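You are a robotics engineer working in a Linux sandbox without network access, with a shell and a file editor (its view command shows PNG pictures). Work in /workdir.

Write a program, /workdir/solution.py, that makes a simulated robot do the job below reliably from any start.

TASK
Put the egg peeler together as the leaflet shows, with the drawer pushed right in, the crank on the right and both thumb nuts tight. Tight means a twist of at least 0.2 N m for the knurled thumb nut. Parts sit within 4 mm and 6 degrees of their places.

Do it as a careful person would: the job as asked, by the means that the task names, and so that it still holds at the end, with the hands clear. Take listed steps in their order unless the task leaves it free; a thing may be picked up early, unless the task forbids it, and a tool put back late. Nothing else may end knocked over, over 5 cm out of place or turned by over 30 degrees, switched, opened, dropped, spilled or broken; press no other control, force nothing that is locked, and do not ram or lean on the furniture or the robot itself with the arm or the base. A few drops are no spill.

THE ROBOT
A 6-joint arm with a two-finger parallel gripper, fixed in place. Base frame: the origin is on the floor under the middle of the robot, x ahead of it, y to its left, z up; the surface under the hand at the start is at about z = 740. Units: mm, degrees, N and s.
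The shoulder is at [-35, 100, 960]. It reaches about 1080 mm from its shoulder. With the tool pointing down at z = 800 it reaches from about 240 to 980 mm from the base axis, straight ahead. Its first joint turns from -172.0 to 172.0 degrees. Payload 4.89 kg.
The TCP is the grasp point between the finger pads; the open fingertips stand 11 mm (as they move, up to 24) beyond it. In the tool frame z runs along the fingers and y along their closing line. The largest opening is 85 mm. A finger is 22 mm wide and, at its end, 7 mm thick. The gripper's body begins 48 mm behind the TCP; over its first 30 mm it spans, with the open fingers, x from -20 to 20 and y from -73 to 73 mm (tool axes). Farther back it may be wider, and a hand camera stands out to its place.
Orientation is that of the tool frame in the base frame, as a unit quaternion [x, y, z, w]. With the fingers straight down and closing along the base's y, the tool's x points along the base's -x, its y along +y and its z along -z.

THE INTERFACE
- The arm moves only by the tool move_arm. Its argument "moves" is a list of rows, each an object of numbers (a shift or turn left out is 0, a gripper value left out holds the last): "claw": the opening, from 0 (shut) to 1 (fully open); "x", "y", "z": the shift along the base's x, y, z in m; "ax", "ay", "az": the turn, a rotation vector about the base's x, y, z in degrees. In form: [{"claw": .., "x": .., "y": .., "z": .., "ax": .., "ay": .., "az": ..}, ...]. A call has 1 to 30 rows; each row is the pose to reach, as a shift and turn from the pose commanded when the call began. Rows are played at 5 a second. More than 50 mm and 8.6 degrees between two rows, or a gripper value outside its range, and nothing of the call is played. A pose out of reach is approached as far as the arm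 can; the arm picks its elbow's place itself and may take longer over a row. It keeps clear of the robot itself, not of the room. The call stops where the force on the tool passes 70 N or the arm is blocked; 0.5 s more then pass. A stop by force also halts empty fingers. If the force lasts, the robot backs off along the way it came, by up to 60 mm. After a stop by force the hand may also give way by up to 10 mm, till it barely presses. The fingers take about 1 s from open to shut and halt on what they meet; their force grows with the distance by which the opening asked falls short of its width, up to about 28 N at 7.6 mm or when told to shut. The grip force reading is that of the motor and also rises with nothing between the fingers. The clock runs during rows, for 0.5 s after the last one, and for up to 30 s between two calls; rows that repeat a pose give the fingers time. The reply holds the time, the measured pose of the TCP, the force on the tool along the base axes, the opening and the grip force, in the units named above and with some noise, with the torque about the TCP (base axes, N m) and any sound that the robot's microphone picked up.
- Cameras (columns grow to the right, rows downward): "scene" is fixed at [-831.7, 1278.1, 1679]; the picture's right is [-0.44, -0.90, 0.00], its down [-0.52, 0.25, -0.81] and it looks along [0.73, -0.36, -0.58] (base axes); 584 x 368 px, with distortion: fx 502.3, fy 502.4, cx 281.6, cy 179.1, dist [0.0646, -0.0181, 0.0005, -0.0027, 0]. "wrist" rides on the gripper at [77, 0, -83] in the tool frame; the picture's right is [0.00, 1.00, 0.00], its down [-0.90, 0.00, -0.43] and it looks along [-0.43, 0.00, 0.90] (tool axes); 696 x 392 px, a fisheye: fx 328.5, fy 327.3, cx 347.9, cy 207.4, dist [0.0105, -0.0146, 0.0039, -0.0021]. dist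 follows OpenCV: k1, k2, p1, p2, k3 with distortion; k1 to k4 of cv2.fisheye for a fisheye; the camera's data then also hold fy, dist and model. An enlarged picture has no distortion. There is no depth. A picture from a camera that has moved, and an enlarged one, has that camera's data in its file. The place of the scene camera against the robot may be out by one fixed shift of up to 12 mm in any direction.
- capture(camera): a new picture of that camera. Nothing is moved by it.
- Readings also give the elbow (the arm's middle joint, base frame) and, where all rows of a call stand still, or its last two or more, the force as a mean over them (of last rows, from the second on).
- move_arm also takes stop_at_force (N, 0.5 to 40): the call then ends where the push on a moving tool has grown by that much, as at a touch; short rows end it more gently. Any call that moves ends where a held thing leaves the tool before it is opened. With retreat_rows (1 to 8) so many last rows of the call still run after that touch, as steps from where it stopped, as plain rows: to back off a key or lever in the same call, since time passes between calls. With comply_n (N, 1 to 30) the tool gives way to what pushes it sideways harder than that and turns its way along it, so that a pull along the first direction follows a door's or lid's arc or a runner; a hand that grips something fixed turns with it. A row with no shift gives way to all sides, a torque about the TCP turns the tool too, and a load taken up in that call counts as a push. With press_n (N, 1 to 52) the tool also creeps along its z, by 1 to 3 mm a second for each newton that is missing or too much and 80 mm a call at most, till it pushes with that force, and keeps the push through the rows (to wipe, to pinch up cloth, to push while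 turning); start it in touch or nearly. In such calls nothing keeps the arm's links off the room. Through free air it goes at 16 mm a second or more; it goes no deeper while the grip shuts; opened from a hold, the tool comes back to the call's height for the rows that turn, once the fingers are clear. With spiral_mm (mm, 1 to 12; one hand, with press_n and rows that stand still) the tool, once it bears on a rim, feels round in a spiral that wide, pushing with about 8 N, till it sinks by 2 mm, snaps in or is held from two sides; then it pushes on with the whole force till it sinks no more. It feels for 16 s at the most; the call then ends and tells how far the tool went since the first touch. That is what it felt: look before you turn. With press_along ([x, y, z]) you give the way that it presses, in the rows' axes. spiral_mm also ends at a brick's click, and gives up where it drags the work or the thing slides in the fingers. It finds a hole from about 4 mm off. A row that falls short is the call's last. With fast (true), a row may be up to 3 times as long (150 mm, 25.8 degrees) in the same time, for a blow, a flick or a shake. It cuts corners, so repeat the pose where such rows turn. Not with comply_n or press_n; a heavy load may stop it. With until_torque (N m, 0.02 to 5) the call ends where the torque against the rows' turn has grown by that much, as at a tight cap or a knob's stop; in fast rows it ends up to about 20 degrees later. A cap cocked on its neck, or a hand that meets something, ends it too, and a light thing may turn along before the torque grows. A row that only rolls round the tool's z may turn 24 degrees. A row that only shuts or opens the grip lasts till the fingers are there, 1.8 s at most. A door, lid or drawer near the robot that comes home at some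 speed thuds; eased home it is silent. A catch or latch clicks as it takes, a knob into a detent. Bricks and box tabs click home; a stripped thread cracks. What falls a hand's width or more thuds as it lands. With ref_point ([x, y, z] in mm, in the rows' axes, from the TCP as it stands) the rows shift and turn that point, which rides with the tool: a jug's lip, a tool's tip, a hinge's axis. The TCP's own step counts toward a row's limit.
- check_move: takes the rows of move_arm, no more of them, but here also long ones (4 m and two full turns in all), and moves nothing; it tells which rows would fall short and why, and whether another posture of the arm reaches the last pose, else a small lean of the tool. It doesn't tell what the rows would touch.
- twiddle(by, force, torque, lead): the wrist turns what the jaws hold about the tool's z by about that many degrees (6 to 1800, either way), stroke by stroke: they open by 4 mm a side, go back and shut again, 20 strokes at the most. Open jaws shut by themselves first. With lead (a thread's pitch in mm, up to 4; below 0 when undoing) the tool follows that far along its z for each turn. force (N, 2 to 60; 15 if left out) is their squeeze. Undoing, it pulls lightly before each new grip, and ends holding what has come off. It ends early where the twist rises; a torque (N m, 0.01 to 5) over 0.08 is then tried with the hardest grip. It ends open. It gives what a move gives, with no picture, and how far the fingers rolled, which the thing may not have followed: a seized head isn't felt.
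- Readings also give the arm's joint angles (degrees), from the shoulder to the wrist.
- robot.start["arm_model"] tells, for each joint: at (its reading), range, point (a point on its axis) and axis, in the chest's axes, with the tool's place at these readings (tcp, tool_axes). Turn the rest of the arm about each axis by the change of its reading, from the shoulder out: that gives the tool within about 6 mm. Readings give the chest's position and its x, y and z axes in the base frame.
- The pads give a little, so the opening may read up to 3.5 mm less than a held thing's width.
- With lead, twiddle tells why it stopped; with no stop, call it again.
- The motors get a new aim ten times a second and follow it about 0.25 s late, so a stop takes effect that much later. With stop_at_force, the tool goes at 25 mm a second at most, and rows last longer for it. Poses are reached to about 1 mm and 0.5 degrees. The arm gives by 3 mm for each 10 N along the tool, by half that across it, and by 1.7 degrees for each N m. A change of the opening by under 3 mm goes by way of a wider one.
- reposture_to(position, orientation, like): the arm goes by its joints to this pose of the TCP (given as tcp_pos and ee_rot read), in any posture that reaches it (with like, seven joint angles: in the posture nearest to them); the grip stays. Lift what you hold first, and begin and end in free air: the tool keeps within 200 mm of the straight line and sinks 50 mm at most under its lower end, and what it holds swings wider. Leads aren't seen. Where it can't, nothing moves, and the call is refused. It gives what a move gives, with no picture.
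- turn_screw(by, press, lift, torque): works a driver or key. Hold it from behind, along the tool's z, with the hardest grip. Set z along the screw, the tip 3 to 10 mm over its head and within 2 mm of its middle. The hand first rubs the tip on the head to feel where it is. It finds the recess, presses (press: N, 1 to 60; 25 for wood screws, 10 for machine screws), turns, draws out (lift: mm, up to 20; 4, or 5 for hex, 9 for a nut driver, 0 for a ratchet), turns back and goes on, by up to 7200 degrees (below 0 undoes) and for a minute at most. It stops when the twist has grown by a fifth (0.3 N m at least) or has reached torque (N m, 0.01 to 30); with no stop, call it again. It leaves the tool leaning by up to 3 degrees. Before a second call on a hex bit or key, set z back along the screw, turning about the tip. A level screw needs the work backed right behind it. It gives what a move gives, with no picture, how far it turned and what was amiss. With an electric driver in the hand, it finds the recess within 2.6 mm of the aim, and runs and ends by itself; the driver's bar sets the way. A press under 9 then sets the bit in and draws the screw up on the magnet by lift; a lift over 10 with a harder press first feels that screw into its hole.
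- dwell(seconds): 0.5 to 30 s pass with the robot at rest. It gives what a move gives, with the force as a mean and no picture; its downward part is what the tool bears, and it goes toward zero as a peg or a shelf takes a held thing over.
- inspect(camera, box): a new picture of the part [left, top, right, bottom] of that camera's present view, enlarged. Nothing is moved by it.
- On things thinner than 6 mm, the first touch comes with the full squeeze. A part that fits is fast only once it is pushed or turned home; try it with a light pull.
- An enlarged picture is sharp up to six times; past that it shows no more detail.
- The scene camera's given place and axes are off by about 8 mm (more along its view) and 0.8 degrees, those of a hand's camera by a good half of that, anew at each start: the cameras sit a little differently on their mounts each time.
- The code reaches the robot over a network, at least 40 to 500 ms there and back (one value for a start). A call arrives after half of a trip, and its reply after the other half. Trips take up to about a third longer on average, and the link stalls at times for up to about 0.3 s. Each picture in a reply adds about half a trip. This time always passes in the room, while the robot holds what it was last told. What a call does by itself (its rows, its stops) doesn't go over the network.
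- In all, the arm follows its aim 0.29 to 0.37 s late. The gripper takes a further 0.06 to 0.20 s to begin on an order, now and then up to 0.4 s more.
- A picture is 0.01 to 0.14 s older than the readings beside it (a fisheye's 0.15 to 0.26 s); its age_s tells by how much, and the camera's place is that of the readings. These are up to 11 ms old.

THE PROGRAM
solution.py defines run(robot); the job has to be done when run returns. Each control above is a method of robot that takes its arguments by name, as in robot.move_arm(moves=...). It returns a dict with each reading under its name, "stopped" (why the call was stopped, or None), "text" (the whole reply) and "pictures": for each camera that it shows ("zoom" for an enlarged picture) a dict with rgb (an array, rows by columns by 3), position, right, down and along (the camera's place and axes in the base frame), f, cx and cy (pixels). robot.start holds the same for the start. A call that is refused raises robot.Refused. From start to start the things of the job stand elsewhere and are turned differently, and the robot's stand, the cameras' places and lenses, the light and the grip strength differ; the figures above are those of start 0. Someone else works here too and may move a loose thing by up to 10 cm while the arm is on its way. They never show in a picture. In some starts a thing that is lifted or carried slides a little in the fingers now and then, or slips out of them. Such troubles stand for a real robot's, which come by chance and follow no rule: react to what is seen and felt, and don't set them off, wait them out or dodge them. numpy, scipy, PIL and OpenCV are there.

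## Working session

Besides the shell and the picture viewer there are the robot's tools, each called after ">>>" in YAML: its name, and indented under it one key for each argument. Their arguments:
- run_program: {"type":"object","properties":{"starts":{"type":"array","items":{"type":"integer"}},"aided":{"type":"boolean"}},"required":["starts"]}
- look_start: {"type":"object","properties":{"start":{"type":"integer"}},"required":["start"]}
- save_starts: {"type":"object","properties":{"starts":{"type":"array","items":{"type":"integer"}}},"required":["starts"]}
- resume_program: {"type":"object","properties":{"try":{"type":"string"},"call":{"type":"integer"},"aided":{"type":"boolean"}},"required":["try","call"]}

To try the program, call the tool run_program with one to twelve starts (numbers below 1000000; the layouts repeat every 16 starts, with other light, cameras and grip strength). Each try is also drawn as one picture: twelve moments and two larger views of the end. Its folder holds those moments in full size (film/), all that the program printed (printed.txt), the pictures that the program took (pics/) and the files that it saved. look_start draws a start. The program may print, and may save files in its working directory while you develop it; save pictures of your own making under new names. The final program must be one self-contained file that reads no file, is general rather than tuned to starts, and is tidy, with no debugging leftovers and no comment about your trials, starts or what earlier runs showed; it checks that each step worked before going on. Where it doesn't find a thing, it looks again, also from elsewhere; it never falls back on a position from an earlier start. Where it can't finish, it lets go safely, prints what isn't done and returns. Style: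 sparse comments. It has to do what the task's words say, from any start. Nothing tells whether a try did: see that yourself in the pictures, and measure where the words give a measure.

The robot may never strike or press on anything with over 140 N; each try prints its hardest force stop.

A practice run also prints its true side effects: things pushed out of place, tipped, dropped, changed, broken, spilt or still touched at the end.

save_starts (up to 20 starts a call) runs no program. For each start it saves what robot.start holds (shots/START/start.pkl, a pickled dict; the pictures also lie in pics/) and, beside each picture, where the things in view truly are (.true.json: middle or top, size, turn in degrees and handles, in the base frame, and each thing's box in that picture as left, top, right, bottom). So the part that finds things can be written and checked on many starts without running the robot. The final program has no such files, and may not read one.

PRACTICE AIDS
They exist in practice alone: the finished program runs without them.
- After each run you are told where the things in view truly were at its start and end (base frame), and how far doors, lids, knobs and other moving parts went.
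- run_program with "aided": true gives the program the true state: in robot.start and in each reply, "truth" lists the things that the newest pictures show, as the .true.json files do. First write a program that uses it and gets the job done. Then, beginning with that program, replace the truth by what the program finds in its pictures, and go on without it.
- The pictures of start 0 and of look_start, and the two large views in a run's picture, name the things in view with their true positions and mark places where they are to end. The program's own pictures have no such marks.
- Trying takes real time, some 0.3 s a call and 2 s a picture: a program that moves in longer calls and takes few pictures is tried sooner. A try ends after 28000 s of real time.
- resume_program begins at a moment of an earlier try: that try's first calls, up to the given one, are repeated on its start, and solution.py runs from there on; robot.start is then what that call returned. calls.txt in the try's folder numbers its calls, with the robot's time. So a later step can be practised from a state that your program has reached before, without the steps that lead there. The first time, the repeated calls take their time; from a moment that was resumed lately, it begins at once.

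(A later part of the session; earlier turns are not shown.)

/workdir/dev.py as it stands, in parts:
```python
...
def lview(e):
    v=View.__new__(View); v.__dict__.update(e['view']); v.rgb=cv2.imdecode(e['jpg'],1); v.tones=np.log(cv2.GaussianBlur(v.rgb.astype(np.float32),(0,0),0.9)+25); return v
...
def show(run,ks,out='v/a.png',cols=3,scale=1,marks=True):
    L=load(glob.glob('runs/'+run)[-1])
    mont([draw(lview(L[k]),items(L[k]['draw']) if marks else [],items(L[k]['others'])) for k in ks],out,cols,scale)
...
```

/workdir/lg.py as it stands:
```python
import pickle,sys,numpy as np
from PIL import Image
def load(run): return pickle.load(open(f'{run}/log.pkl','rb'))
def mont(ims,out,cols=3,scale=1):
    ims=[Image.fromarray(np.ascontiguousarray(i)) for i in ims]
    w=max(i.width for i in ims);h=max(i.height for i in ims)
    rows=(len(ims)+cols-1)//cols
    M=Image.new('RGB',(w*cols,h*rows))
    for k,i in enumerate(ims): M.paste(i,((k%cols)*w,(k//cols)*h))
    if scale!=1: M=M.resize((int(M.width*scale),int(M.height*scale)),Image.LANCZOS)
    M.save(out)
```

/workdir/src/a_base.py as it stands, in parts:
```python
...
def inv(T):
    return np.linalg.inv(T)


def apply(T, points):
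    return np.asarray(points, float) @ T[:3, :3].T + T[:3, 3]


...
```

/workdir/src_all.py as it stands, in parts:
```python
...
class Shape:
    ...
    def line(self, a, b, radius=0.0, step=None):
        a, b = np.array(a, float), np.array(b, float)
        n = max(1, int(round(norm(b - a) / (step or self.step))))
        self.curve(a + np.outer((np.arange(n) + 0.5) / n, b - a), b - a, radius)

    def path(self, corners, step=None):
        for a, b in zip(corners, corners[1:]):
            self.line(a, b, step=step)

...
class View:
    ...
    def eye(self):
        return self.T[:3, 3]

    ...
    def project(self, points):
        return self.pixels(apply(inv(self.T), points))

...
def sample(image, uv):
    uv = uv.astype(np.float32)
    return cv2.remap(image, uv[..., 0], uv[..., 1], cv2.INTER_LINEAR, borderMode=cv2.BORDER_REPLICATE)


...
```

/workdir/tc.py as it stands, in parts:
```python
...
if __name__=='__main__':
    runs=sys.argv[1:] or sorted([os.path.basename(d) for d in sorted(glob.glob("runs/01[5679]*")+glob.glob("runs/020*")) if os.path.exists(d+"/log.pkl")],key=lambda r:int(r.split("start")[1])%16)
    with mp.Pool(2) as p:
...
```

View /workdir/runs/030_start123/film.png

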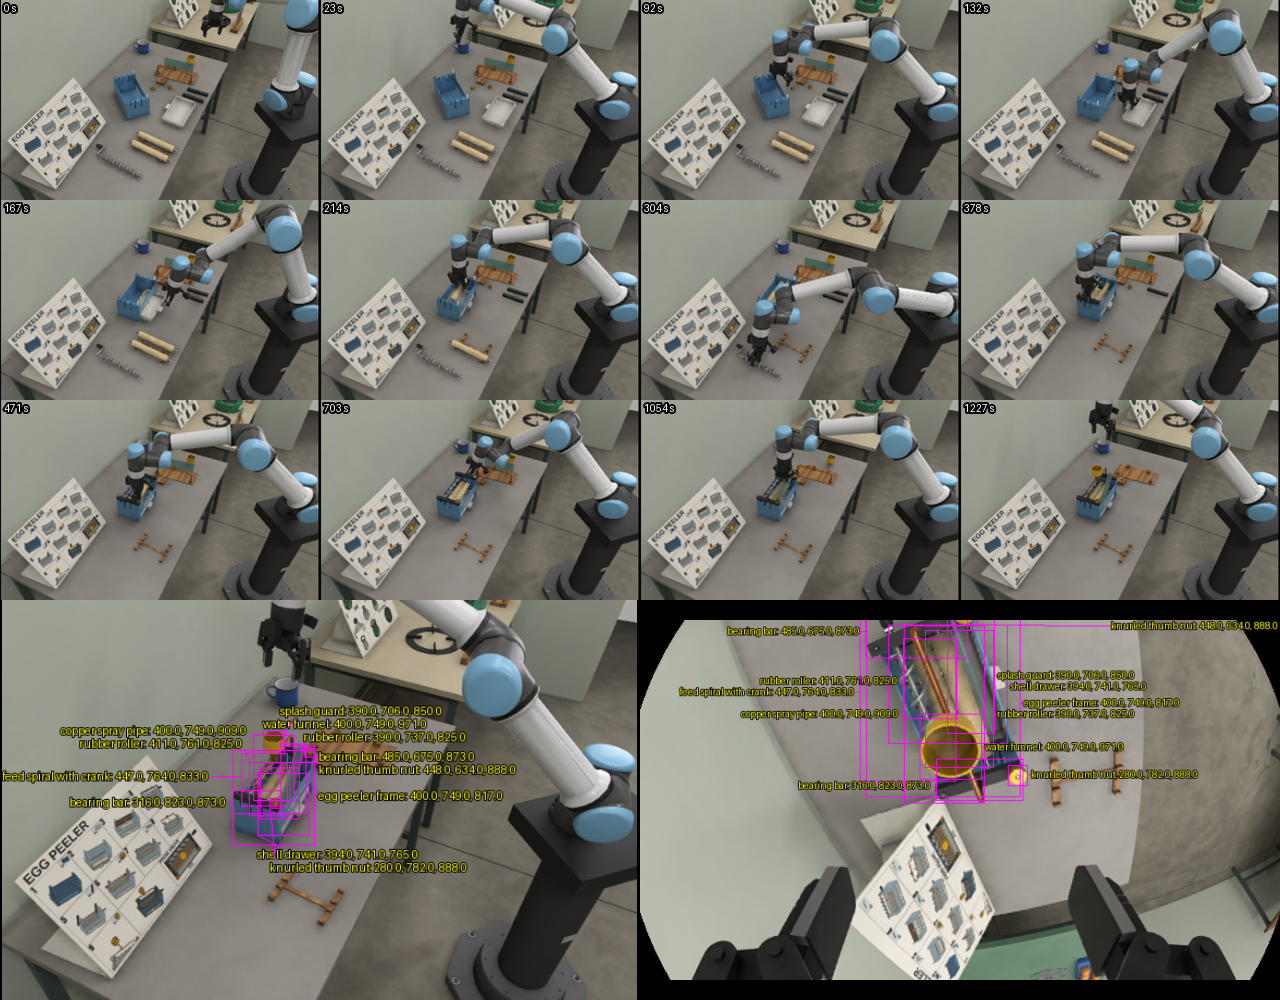

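```bash
cd /workdir; python -c "
from dev import *
show('030_start123',[43,45,47,49,50,53])"; sed -n '/^def guard_shape/,/^def /p' src/b_shapes.py; sed -n 85,135p src/b_shapes.py
```

```text
def guard_shape():
    s = Shape('splash guard')
    s.block((-100, 100), (-1.8, 1.8), (0, 75), 4)
    for x in (-100, 100):
        s.line((x, -1, 75), (x, 1, 75), step=0.25)
    return s


def pipe_shape():
    def outline(self, eye):
        points, tangents, hues = self.shape.outline(apply(inv(self.local), eye))
        return apply(self.local, points), tangents @ self.local[:3, :3].T, hues


WALL_TOP, WALL_IN, WALL_OUT, HALF_DEPTH, FLOOR = 125.0, 103.0, 120.9, 64.9, 8.0
FRONT_TOP, BACK_TOP, PANEL_IN, OPENING_TOP = 98.0, 100.0, 61.2, 48.3
POST_X, POST_Y, STUD_TOP, PIN_TOP = 112.0, 55.0, 155.0, 145.0
ROLLER_Y, ROLLER_SLOT, SPIRAL_Y, SPIRAL_SLOT, SLOT_HALF = 16.5, 81.4, 39.0, 108.2, 4.6
GUARD_Y, GUARD_SEAT, CRANK, HUB_TOP = -40.0, 96.4, 45.0, 89.0


def frame_shape():
    s = Shape('frame', step=5.0)
    profile, teeth, start = [(-HALF_DEPTH, 0), (-HALF_DEPTH, WALL_TOP)], [], -HALF_DEPTH
    for y, bottom in ((-ROLLER_Y, ROLLER_SLOT), (ROLLER_Y, ROLLER_SLOT), (SPIRAL_Y, SPIRAL_SLOT)):
        a, b = y - SLOT_HALF, y + SLOT_HALF
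        profile += [(a - 2, WALL_TOP), (a, WALL_TOP - 3), (a, bottom), (b, bottom), (b, WALL_TOP - 3),
                    (b + 2, WALL_TOP)]
        teeth += [((start, a), WALL_TOP - 1), ((a - 1, b + 1), bottom)]
        start = b
    profile += [(HALF_DEPTH, WALL_TOP), (HALF_DEPTH, 0)]
    teeth.append(((start, HALF_DEPTH), WALL_TOP - 1))
    for side in (-1, 1):
        inner, outer, x = side * WALL_IN, side * WALL_OUT, side * POST_X
        s.path([(inner, y, z or BACK_TOP) for y, z in profile], step=3)
        s.path([(outer, y, z) for y, z in profile], step=3)
        for y, z in profile[1:-1]:
            if z != WALL_TOP - 3:
                s.line((inner, y, z), (outer, y, z), step=3)
        for span, top in teeth:
            s.solid((inner, outer), span, (0, top))
        for rib in (-1, 1):
            s.block((inner, side * 91), (GUARD_Y + rib * 2.6, GUARD_Y + rib * 5.4), (GUARD_SEAT - 3.4, WALL_TOP))
        s.rod((x, -POST_Y, WALL_TOP), (x, -POST_Y, STUD_TOP - 1), 2.9, 2)
        s.ring(np.array([x, -POST_Y, STUD_TOP]), 2.1)
        s.rod((x, POST_Y, WALL_TOP), (x, POST_Y, PIN_TOP - 4), 3.0, 2)
    for y, z in ((-HALF_DEPTH, OPENING_TOP), (-HALF_DEPTH, FRONT_TOP), (-PANEL_IN, FRONT_TOP),
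                 (PANEL_IN, BACK_TOP), (HALF_DEPTH, BACK_TOP)):
        s.line((-WALL_IN, y, z), (WALL_IN, y, z))
    span = (-WALL_IN, WALL_IN)
    s.solid(span, (-HALF_DEPTH, -PANEL_IN), (OPENING_TOP, FRONT_TOP))
    s.solid(span, (PANEL_IN, HALF_DEPTH), (0, BACK_TOP))
    s.solid(span, (-HALF_DEPTH, HALF_DEPTH), (0, FLOOR))
    return s


def drawer_shape():
    s, rim = Shape('shell drawer', step=5.0), 33.6
    for inset in (0.0, 2.5):
        for a, b in itertools.product((-1, 1), repeat=2):
```

View /workdir/v/a.png

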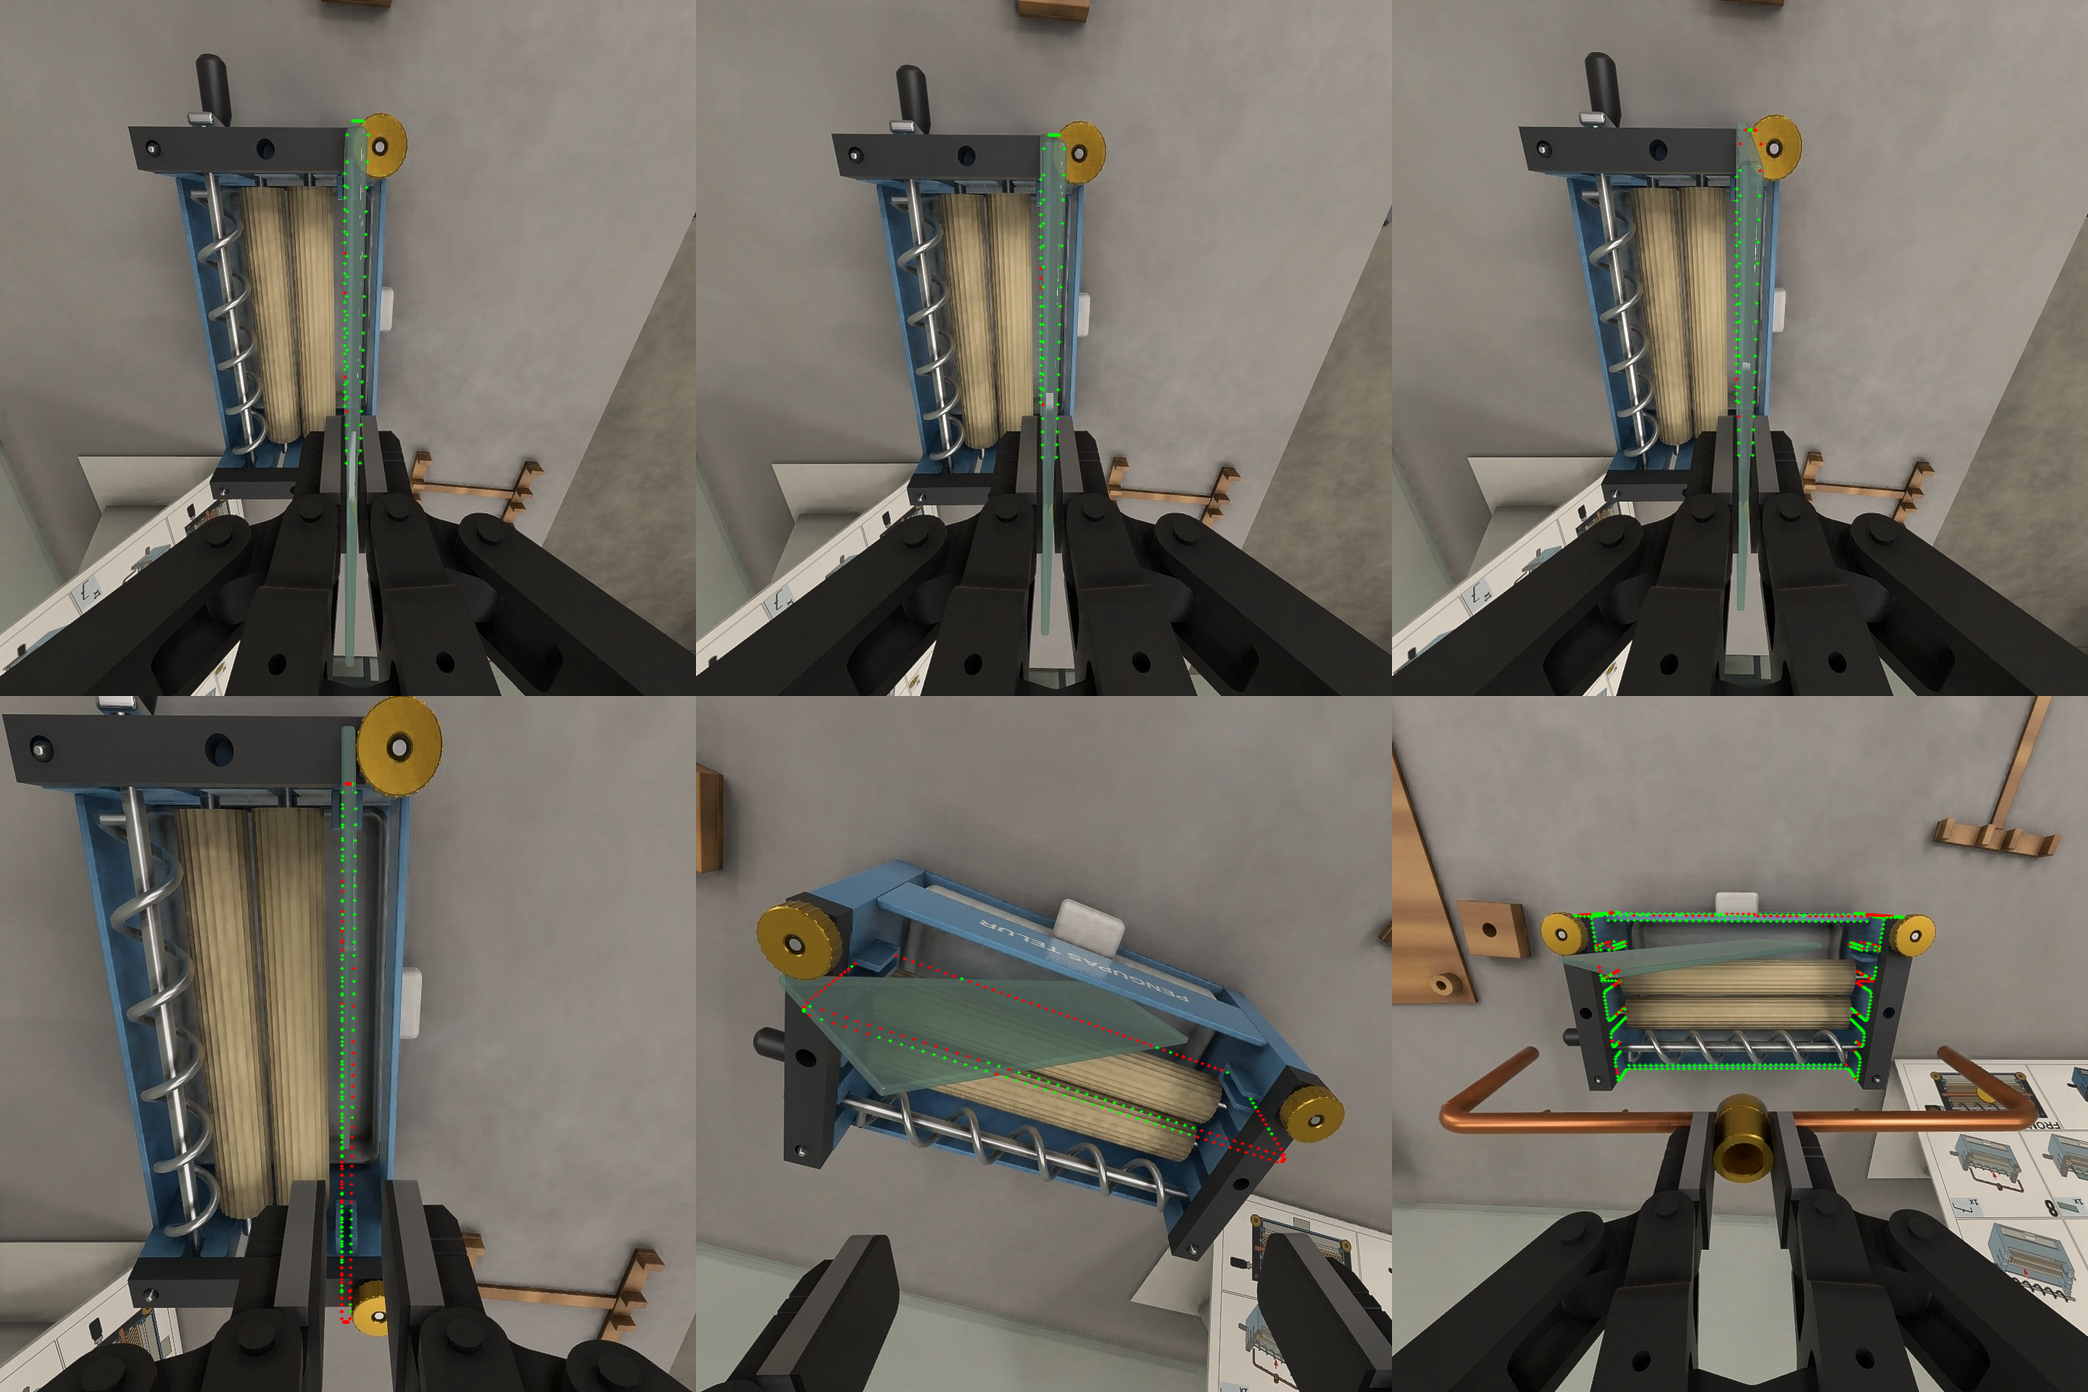

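```bash
cd /workdir; cat dev.py | sed -n 1,80p; cat src/c_vision.py
```

```text
import glob,pickle,sys,json,time
src=''.join(open(f).read() for f in sorted(glob.glob('/workdir/src/[a-z]_*.py')))
exec(compile(src,'/workdir/src_all.py','exec'),globals())
open('/workdir/src_all.py','w').write(src)
from lg import load,mont
def xview(l,mount=np.eye(4)):
    r=l[2]; H=np.eye(4); H[:3,:3]=Rotation.from_quat(r['ee_rot']).as_matrix(); H[:3,3]=r['tcp_pos']
    return View(l[1],H[:3,3],r["finger_gap"],mount)
def draw(view,items,others=(),scale=1,im=None):
    im=cv2.resize(view.rgb,None,fx=scale,fy=scale,interpolation=cv2.INTER_CUBIC) if im is None else im
    for shape,T in items:
        p=Probes(shape,T,view,2,others)
        if not p.count: continue
        off,good=p.offsets(np.maximum(.4*p.scale,.7))
        for uv,o,g,s in zip(p.uv,off,good,p.scale):
            c=(0,255,0) if g>.4 and abs(o)<max(.6*s,1) else (255,0,0)
            cv2.circle(im,tuple(int(round(x*16)) for x in (uv+.5)*scale-.5),16,c,-1,cv2.LINE_AA,4)
    return im
np.set_printoptions(precision=2,suppress=True,linewidth=170)
def note(*a,**k): pass
SH={s.name:s for s in (FRAME,*KINDS)}
def lview(e):
    v=View.__new__(View); v.__dict__.update(e['view']); v.rgb=cv2.imdecode(e['jpg'],1); v.tones=np.log(cv2.GaussianBlur(v.rgb.astype(np.float32),(0,0),0.9)+25); return v
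def items(l): return [(SH[n],T) for n,T in l]
def show(run,ks,out='v/a.png',cols=3,scale=1,marks=True):
    L=load(glob.glob('runs/'+run)[-1])
    mont([draw(lview(L[k]),items(L[k]['draw']) if marks else [],items(L[k]['others'])) for k in ks],out,cols,scale)
KEY={'shell drawer':'drawer','rubber roller':'rubber roller','feed spiral':'spiral','bearing bar':'bar','thumb nut':'nut','splash guard':'guard','spray pipe':'pipe','water funnel':'water funnel','frame':'frame'}
def truth_of(e,i=0):
    n,T=e['draw'][i]
    c=[t for t in e['truth'].values() if KEY[n] in t['name']]
    return min(c,key=lambda t:norm(t['centre']-T[:3,3])) if c else None
MID={'shell drawer':(0,-11,17),'rubber roller':(0,0,0),'feed spiral':(25,-19.5,0),'bearing bar':(0,0,8),'thumb nut':(0,0,7.5),'splash guard':(0,0,37.5),'spray pipe':(0,0,44.5),'water funnel':(0,0,33),'frame':(0,0,77.5)}

# ---------------------------------------------------------------- fitting shapes to pictures

CAMERA = np.array([[0, -0.9025, -0.4308, 77], [1, 0, 0, 0], [0, -0.4308, 0.9025, -83], [0, 0, 0, 1]])


class View:
    """A picture with its camera; mount is the error of the camera's seat, in its own axes."""

    def __init__(self, picture, tcp=None, gap=85.0, mount=np.eye(4)):
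        self.rgb, self.hand, self.gap = np.asarray(picture['rgb']), None, gap
        self.given = np.eye(4)
        axes = np.array([picture['right'], picture['down'], picture['along']], float).T
        self.given[:3, :3], self.given[:3, 3] = Rotation.from_matrix(axes).as_matrix(), picture['position']
        if tcp is not None:
            self.hand = self.given @ inv(CAMERA)
            self.hand[:3, 3] = tcp
            self.given = self.hand @ CAMERA
        self.focal = np.array([picture['f'], picture.get('fy', picture['f'])], float)
        self.centre = np.array([picture['cx'], picture['cy']], float)
        self.model, self.dist = picture.get('model'), picture.get('dist')
        self.T = self.given @ mount
        self.tones = np.log(cv2.GaussianBlur(self.rgb.astype(np.float32), (0, 0), 0.9) + 25)

    @property
    def eye(self):
        return self.T[:3, 3]

    def pixels(self, v):
        k = self.dist
        if self.model == 'fisheye':
            r = norm(v[..., :2]) + 1e-9
            t = np.arctan2(r, v[..., 2]).clip(0, 1.3)
            xy = v[..., :2] * (t * np.polyval([*k[3::-1], 1], t * t) / r)[..., None]
        else:
            xy = v[..., :2] / v[..., 2:].clip(1e-3)
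            if self.model:
                xy = xy * np.polyval([k[1], k[0], 1], (xy * xy).sum(-1).clip(0, 1.5))[..., None]
        return xy * self.focal + self.centre

    def project(self, points):
        return self.pixels(apply(inv(self.T), points))

    def rays(self, uv):
        bent, k = (np.asarray(uv, float) - self.centre) / self.focal, self.dist
        size = r = norm(bent) + 1e-9
        if self.model:
            for _ in range(5):
                r = size / np.polyval([*k[3::-1], 1] if self.model == 'fisheye' else [k[1], k[0], 1], r * r)
        t = r if self.model == 'fisheye' else np.arctan(r)
        return np.concatenate([bent * (np.sin(t) / size)[..., None], np.cos(t)[..., None]], -1) @ self.T[:3, :3].T

    def on_level(self, uv, z):
        rays = self.rays(uv)
        return self.eye + rays * ((z - self.eye[2]) / np.minimum(rays[..., 2], -0.02))[..., None]

    def inside(self, uv, margin=3.0):
        height, width = self.rgb.shape[:2]
        ok = (uv > margin).all(-1) & (uv[..., 0] < width - 1 - margin) & (uv[..., 1] < height - 1 - margin)
        return ok & (norm((uv - self.centre) / self.focal) < 1.0) if self.model == 'fisheye' else ok

    def hidden(self, points, others=()):
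        hidden = np.zeros(len(points), bool)
        hand = [] if self.hand is None else [(hand_shape(self.gap), self.hand)]
        for shape, T in [*others, *hand]:
            hidden |= shape.hides(apply(inv(T), points), apply(inv(T), self.eye))
        return hidden


def sample(image, uv):
    uv = uv.astype(np.float32)
    return cv2.remap(image, uv[..., 0], uv[..., 1], cv2.INTER_LINEAR, borderMode=cv2.BORDER_REPLICATE)


class Probes:
    """Edge strength across each visible edge point of a shape, and how the point moves with the pose."""

    def __init__(self, shape, T, view, reach, others=(), thin=1):
        points, tangents, hues = (a[::thin] for a in shape.outline(apply(inv(T), view.eye)))
        world = apply(T, points)
        keep = view.inside(view.project(world)) & ~view.hidden(world, others)
        points, tangents, hues = points[keep], tangents[keep], hues[keep]
        self.count = len(points)
        if not self.count:
            return
        M = inv(view.T) @ T
        local = apply(M, points)
        self.uv = view.pixels(local)
        along = unit(view.pixels(local + 0.1 * tangents @ M[:3, :3].T) - self.uv)
        self.across = along[:, ::-1] * [1, -1]
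        slope = np.stack([((view.pixels(local + 0.01 * e) - self.uv) * self.across).sum(1) * 100
                          for e in (X, Y, Z)], 1)
        self.scale = norm(slope)
        own = slope @ M[:3, :3]
        self.by_pose = np.c_[own, np.radians(np.cross(points, own))]
        self.by_mount = -np.c_[slope, np.radians(np.cross(local, slope))]
        self.half = int(np.clip(reach * np.median(self.scale), 4, 150))
        steps = np.arange(-self.half - 1, self.half + 2)[None, :, None]
        line = self.uv[:, None] + steps * self.across[:, None]
        strips = np.array([sample(view.tones, line + k * along[:, None]) for k in (-1.5, 0, 1.5)])
        strips[:, hues] = 2.5 * (strips[:, hues] - 0.9 * strips[:, hues].mean(-1, keepdims=True))
        a, b, c = strips
        mean = (a + b + c) / 3
        self.slope = norm(mean[:, 2:] - mean[:, :-2]) / 2
        clean = (self.slope - 0.5 * norm(c - a)[:, 1:-1] / 3).clip(0) * view.inside(line[:, 1:-1], 1)
        self.strength = clean ** 2 / (clean ** 2 + 0.022 ** 2)

    def offsets(self, spread):
        """The nearest good edge to each point, in pixels, and its weight."""
        g = self.slope
        peak = (g[:, 1:-1] >= g[:, :-2]) & (g[:, 1:-1] > g[:, 2:])
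        steps = np.arange(1 - self.half, self.half)
        merit = peak * self.strength[:, 1:-1] * g[:, 1:-1] ** 0.3 / (1 + (steps / spread[:, None]) ** 2)
        rows, best = np.arange(self.count), merit.argmax(1)
        left, mid, right = (g[rows, best + k] for k in range(3))
        fine = (0.5 * (left - right) / (left - 2 * mid + right - 1e-9)).clip(-0.5, 0.5)
        return steps[best] + fine, self.strength[rows, best + 1] * peak[rows, best]


class Fit:
    def __init__(self, T, support=0.0, count=0, sigma=np.full(6, np.inf), mount=None):
        self.T, self.support, self.count, self.sigma, self.mount = T, support, count, sigma, mount


def scan(shape, T, views, spans, steps, others=()):
    """The pose on a grid about T at which most edge points meet an edge."""
    grid = np.array(list(itertools.product(*(np.arange(-int(s / h), int(s / h) + 1) * h
                                             for s, h in zip(spans, steps)))), np.float32)
    lever = np.radians(norm(shape.points).max())
    reach, blur = norm(spans[:3]) + lever * norm(spans[3:]), 0.4 * max(steps[:3])
    total = np.zeros(len(grid))
    for view in views:
        p = Probes(shape, T, view, reach, others, max(1, len(shape.points) // 250))
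        if p.count:
            width = max(1, int(round(blur * np.median(p.scale))))
            peaks = p.strength * (p.slope >= ndimage.maximum_filter1d(p.slope, 3, axis=1))
            soft = ndimage.gaussian_filter1d(ndimage.maximum_filter1d(peaks, 2 * width + 1, axis=1), width, axis=1)
            soft = np.pad(soft - 0.5 * ndimage.uniform_filter1d(soft, 12 * width + 1, axis=1), ((0, 0), (1, 1)))
            at = np.rint(grid @ p.by_pose.T.astype(np.float32) + p.half + 1).astype(np.int32).clip(0, 2 * p.half + 2)
            total += soft[np.arange(p.count), at].sum(1)
    total -= 1e-3 * norm(grid)
    return T @ twist(grid[total.argmax()].astype(float))


def refine(shape, T, views, freedom, others=(), spreads=(2.0, 1.2, 0.7, 0.4, 0.3, 0.3), mount=None):
    """Least squares on the edges. freedom holds each axis's prior spread; a given mount is fitted too."""
    weight = 1 / np.maximum(np.r_[freedom, [8] * 3, [1] * 3], 1e-3) ** 2
    size, start, fit = 6 if mount is None else 12, T, Fit(T)
    for spread in spreads:
        rows, errors, weights, hits = [], [], [], []
        for view in views:
            p = Probes(shape, T, view, 3 * spread, others)
            if p.count:
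                wide = np.maximum(spread * p.scale, 0.7)
                offset, good = p.offsets(wide)
                rows.append(np.c_[p.by_pose, p.by_mount][:, :size])
                errors.append(offset)
                weights.append(good / (1 + (offset / wide) ** 2) ** 2 / (4 * wide ** 2))
                hits.append(good * (np.abs(offset) < np.maximum(0.6 * p.scale, 1.0)))
        if not rows:
            return Fit(T)
        J, e, w, hit = map(np.concatenate, (rows, errors, weights, hits))
        drift = np.r_[untwist(inv(start) @ T), np.zeros(6) if mount is None else untwist(mount)]
        H = J.T @ (J * w[:, None]) + np.diag(weight[:size])
        d = np.linalg.solve(H, J.T @ (w * e) - (weight * drift)[:size])
        T = T @ twist(d)
        if mount is not None:
            mount = mount @ twist(d[6:])
            for view in views:
                view.T = view.given @ mount
        fit = Fit(T, float(hit.mean()), len(hit), np.sqrt(np.diag(np.linalg.inv(H))), mount)
    return fit



def settle(shape, T, views, others=()):
    """The fit of a part that may lie any way up, from a rough pose."""
    level, axes = levelled(shape, T)
    levers = [norm(np.cross(level.points, axis)).max() for axis in (X, Y, Z)]
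    steps = np.r_[1.2, 1.2, 2, np.degrees(1.5 / np.maximum(levers, 20))]
    for spans in ((4, 4, 3, 0, 0, 3), (0, 2, 3, 5, 3, 0), (3, 3, 0, 0, 0, 3)):
        axes = scan(level, axes, views, 1.01 * steps * spans, steps, others)
    fit = refine(level, axes, views, [4] * 3 + [8] * 3, others, (2, 1.5, 1.0, 0.7, 0.4, 0.3))
    fit.T = fit.T @ level.local
    return fit
```

```bash
cd /workdir; cat > t24.py <<'E'
from dev import *
import os
rows=[]
for run in sorted(glob.glob('runs/030_*')+glob.glob('runs/026_*')):
    if not os.path.exists(run+'/log.pkl'): continue
    L=load(run)
    for k,e in enumerate(L):
        if e['name']=='held' and e['draw'][0][0]=='splash guard':
            v=lview(e); T=e['draw'][0][1]
            G=inv(v.hand)@T; eye=apply(inv(v.hand),v.eye)
            a=np.radians(np.linspace(35,-75,1540)); b=np.radians(np.linspace(-3,3,60))
            A,B=np.meshgrid(a,b)
            d=np.stack([np.sin(A),np.tan(B)-eye[1]/100,np.cos(A)],-1)
            uv=v.project(apply(v.hand,eye+100*d))
            im=sample(v.rgb,uv); im=(255*(im/255.)**0.7).astype(np.uint8)
            for c in [(100,0,75),(-100,0,75),(100,0,0),(-100,0,0)]:
                p=apply(G,c)-eye; x=int((35-np.degrees(np.arctan2(p[0],p[2])))*14)
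                cv2.line(im,(x,0),(x,12),(255,0,0) if c[2] else (255,255,0),2)
            cv2.putText(im,run[-3:]+f' #{k}',(2,50),0,0.5,(255,255,255),1)
            rows.append(im)
cv2.imwrite('v/a.png',np.vstack(rows)[...,::-1])
E
python t24.py
```

```text
(no output)
```

View /workdir/v/a.png

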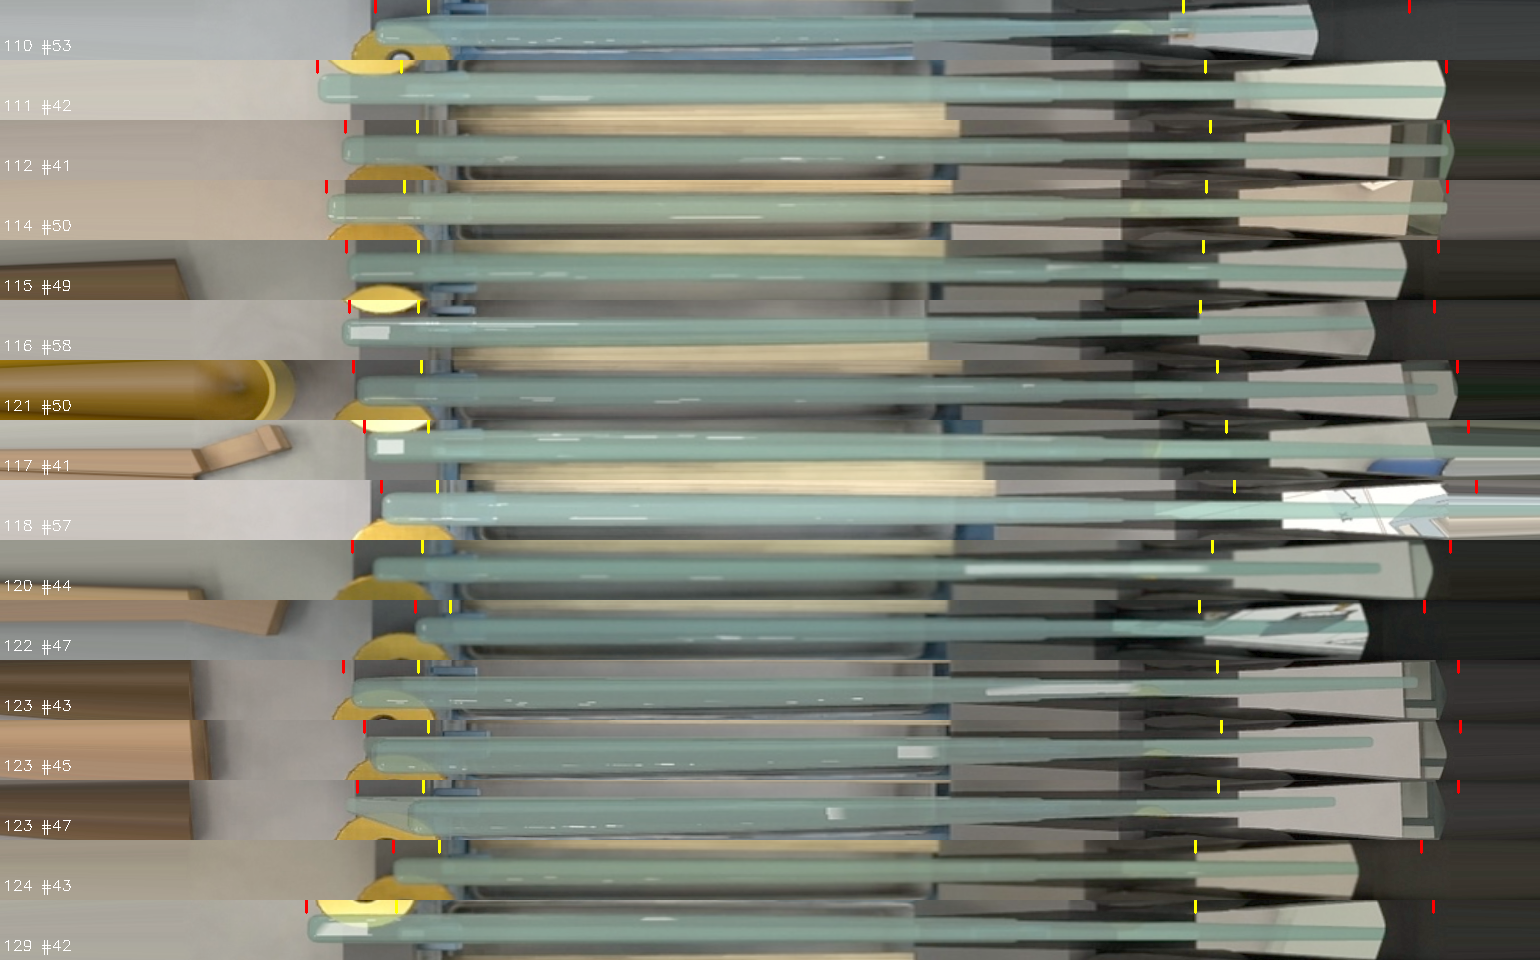

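```bash
cd /workdir; for r in 030_start120 026_start121; do awk '/STEP splash/{p=1} /STEP spray/{p=0} p' runs/$r/log.txt | cut -c1-170; done; grep -h "held" runs/030_*/log.txt runs/026_*/log.txt | grep SLID | cut -c13-170
```

```text
 303 1046.1 STEP splash guard
 303 1046.1 take splash guard 0.09 0 [-0.65 -0.   -0.07] [100.13   0.     0.  ]
 305 1049.8 spot splash guard <0.88 n195> [ 0.03  0.88 -0.   -0.    0.    0.03] #43
 307 1055.4 descend None [-0.04  0.24 -0.07  0.16 -0.   -0.28] [-0.9  0.5  0.1]
 308 1057.3 grip 3.80 3.60 19.20 [ 0.12 -0.16  0.01]
 309 1060.0 lifted 3.80 [-0.07 -0.07 -0.7 ] [0.   0.05 0.  ]
 311 1064.9 held splash guard <0.85 n49> [-0.37  0.    0.03  0.   -0.1   0.  ] #44
 311 1064.9 frame <0.83 n270> [ 0.21 -0.48  0.    0.    0.    0.08] #45
 314 1070.5 sunk True [ 0.8  -0.75 42.87] [-0.24  0.01  0.01] [-0.4 -1.8 -1.3] [ 0.02  0.22 -0.03]
 315 1073.2 circled 1.30 False [ 0.37 -0.64 41.6 ]
 316 1074.9 sunk True [ 0.55 -0.64 41.34] [-0.22  0.17 -0.15] [ 0.7 -1.6  0.3] [0.07 0.05 0.01]
 317 1078.4 circled 2.00 False [ 0.85 -0.64 40.14]
 318 1080.5 sunk False [ 0.31 -0.77 36.74] [-0.06  0.16  0.01] [-0.44 -0.07 -1.1 ] [-0.02  0.04  0.02]
 319 1083.6 sunk False [ 0.51 -0.57 29.24] [-0.06  0.16  0.01] [ 0.    0.03 -0.84] [ 0.   -0.   -0.03]
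 320 1086.7 sunk False [ 0.72 -1.06 23.12] [-0.13  0.24  0.01] [-0.45  0.12 -0.61] [-0.01  0.04 -0.  ]
 321 1088.5 sunk True [ 0.68 -0.73 18.08] [-0.28  0.42 -0.15] [-0.4 -0.3 -0.6] [-0.01 -0.02 -0.01]
 322 1092.5 circled 2.70 True [ 1.1  -1.45 18.14]
 323 1093.9 sunk True [ 1.12 -1.18 18.12] [0.03 0.23 0.01] [-2.  -1.7  0.9] [-0.12  0.02  0.02]
 324 1095.3 sunk True [ 1.32 -0.95 18.14] [-0.22  0.17  0.01] [-0.2  0.4  0.7] [-0.02  0.03 -0.02]
 325 1098.2 circled 1.60 False [ 1.32 -0.65 17.84]
 326 1099.7 sunk True [ 1.12 -0.65 17.84] [-0.22  0.17  0.01] [-0.7 -0.5 -0.2] [-0.02 -0.03 -0.02]
 327 1103.4 circled 2.30 False [ 1.32 -0.95 17.74]
 328 1105.0 sunk True [ 0.92 -0.75 17.74] [-0.22  0.17  0.01] [-0.6  0.8  0.4] [ 0.01  0.01 -0.02]
 334 1114.4 confirm splash guard <0.90 n385> [1.33 0.27 0.01 0.47 0.16 0.14] 1.44 #46
 334 1114.4   second #47
 376 1256.7 STEP splash guard
 376 1256.7 take splash guard 0.11 0 [42.   -0.02 -0.05] [151.4   0.    0. ]
 378 1260.6 spot splash guard <0.94 n193> [-0.82  1.39 -0.   -0.    0.    0.26] #49
 380 1265.8 descend None [ 0.19 -0.61 -0.51  0.1  -0.09  0.17] [ 0.3 -0.5 -0.2]
 381 1267.9 grip 4.10 3.60 24.30 [-0.17  0.24  0.03]
 382 1270.5 lifted 4.10 [-0.21  0.14 -0.7 ] [0.01 0.02 0.02]
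 384 1275.5 held splash guard <0.87 n47> [-0.54  0.02  0.01  0.02 -0.01  0.02] #50
 384 1275.5 frame <0.83 n265> [ 0.38 -0.23  0.    0.    0.    0.04] #51
 388 1282.6 sunk False [-0.44  0.86 33.64] [ 0.06 -0.21 -0.02] [-0.3   0.72  0.75] [ 0.03 -0.09  0.03]
 389 1284.0 sunk True [ 0.21  0.69 33.05] [-0.16 -0.27  0.21] [-0.6  0.5  2.4] [-0.01 -0.23  0.  ]
 390 1286.6 circled 1.30 False [ 0.69  0.45 32.07]
 391 1288.6 sunk False [ 0.64 -0.04 29.72] [-0.08  0.34  0.09] [-0.64  1.17  3.01] [ 0.    0.13 -0.01]
 392 1292.0 circled 2.00 False [ 0.   -0.23 29.37]
 393 1294.0 sunk False [ 0.6  -0.13 27.37] [-0.13  0.09  0.09] [-0.29  0.47  0.6 ] [ 0.05 -0.02 -0.01]
 394 1297.0 sunk False [ 0.5   0.07 19.87] [-0.13  0.09  0.09] [0.04 0.46 0.93] [0.   0.01 0.02]
 395 1299.5 sunk False [ 0.3  -0.03  5.87] [-0.13  0.09  0.09] [0.1  0.4  0.67] [ 0.02  0.02 -0.02]
 396 1301.1 sunk True [-0.08  0.38  2.39] [-0.24 -0.41  0.09] [-0.05 -0.91  6.49] [ 0.01 -0.09  0.  ]
 397 1302.9 circled 2.70 True [-0.53  0.49  2.38]
 398 1304.2 sunk True [-0.66  0.37  2.37] [ 0.56 -0.32 -0.02] [-0.8 -0.5  1.6] [-0.01 -0.03  0.03]
 399 1307.0 circled 1.60 False [-0.53  0.17  2.39]
 400 1308.7 sunk True [-0.6   0.21  2.4 ] [ 0.59 -0.43 -0.02] [-1.46 -3.91  8.81] [-0.01 -0.03 -0.01]
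 401 1312.3 circled 2.30 False [ 0.3  -0.19  2.5 ]
 402 1313.8 sunk True [ 0.28 -0.09  2.47] [ 0.45 -0.35 -0.02] [ 1.09 -3.74  8.86] [-0.   -0.02 -0.  ]
 408 1322.3 confirm splash guard <0.89 n380> [ 0.96 -0.09 -0.21  0.13  0.06  0.09] 1.04 #52
 408 1322.3   second #53
held thumb nut <0.66 n67> [ 0.8  -0.01  0.11 -0.    0.06 -0.  ] SLID <0.98 n67> [-0.03 -0.01  2.42  0.    0.29  0.  ] #38
held splash guard <0.77 n73> [-0.11  0.02 -0.01  0.07  0.1   0.03] SLID <0.89 n70> [-2.    0.02 -0.01  0.08  0.13  0.03] #45
held shell drawer <0.36 n123> [-0.74  0.1  -0.38  0.27  0.37  0.1 ] SLID <0.61 n138> [ 0.24 -0.19  6.58 -0.17 -0.22 -0.1 ] #1
held feed spiral <0.53 n331> [-0.05  0.34  0.03  0.02 -0.   -0.01] SLID <0.66 n325> [ 2.25  0.04 -0.92 -6.06 -3.32  0.08] #16
held spray pipe <0.30 n292> [-0.04  0.01  0.23  0.09  0.14  0.02] SLID <0.86 n299> [-0.55  0.05  5.24 -0.04  0.97 -2.33] #54
held shell drawer <0.58 n132> [-0.37 -0.06  0.73 -0.61 -0.3   0.04] SLID <0.72 n138> [ 0.33 -0.28  3.43 -0.25 -0.27 -0.03] #1
held spray pipe <0.34 n298> [-0.09 -0.    0.04 -0.05 -0.66 -0.7 ] SLID <0.88 n298> [ 0.49 -0.08  1.71 -0.18  0.35  3.17] #63
held shell drawer <0.56 n124> [-0.49  0.31  0.84 -0.27 -0.53  0.17] SLID <0.75 n128> [-2.42 -0.05  6.18 -0.61  0.62  0.1 ] #5
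held shell drawer <0.45 n123> [-0.11  0.34  0.61 -0.07 -0.39  0.18] SLID <0.74 n133> [-3.59 -0.14  8.97 -0.53  0.56 -0.  ] #8
```

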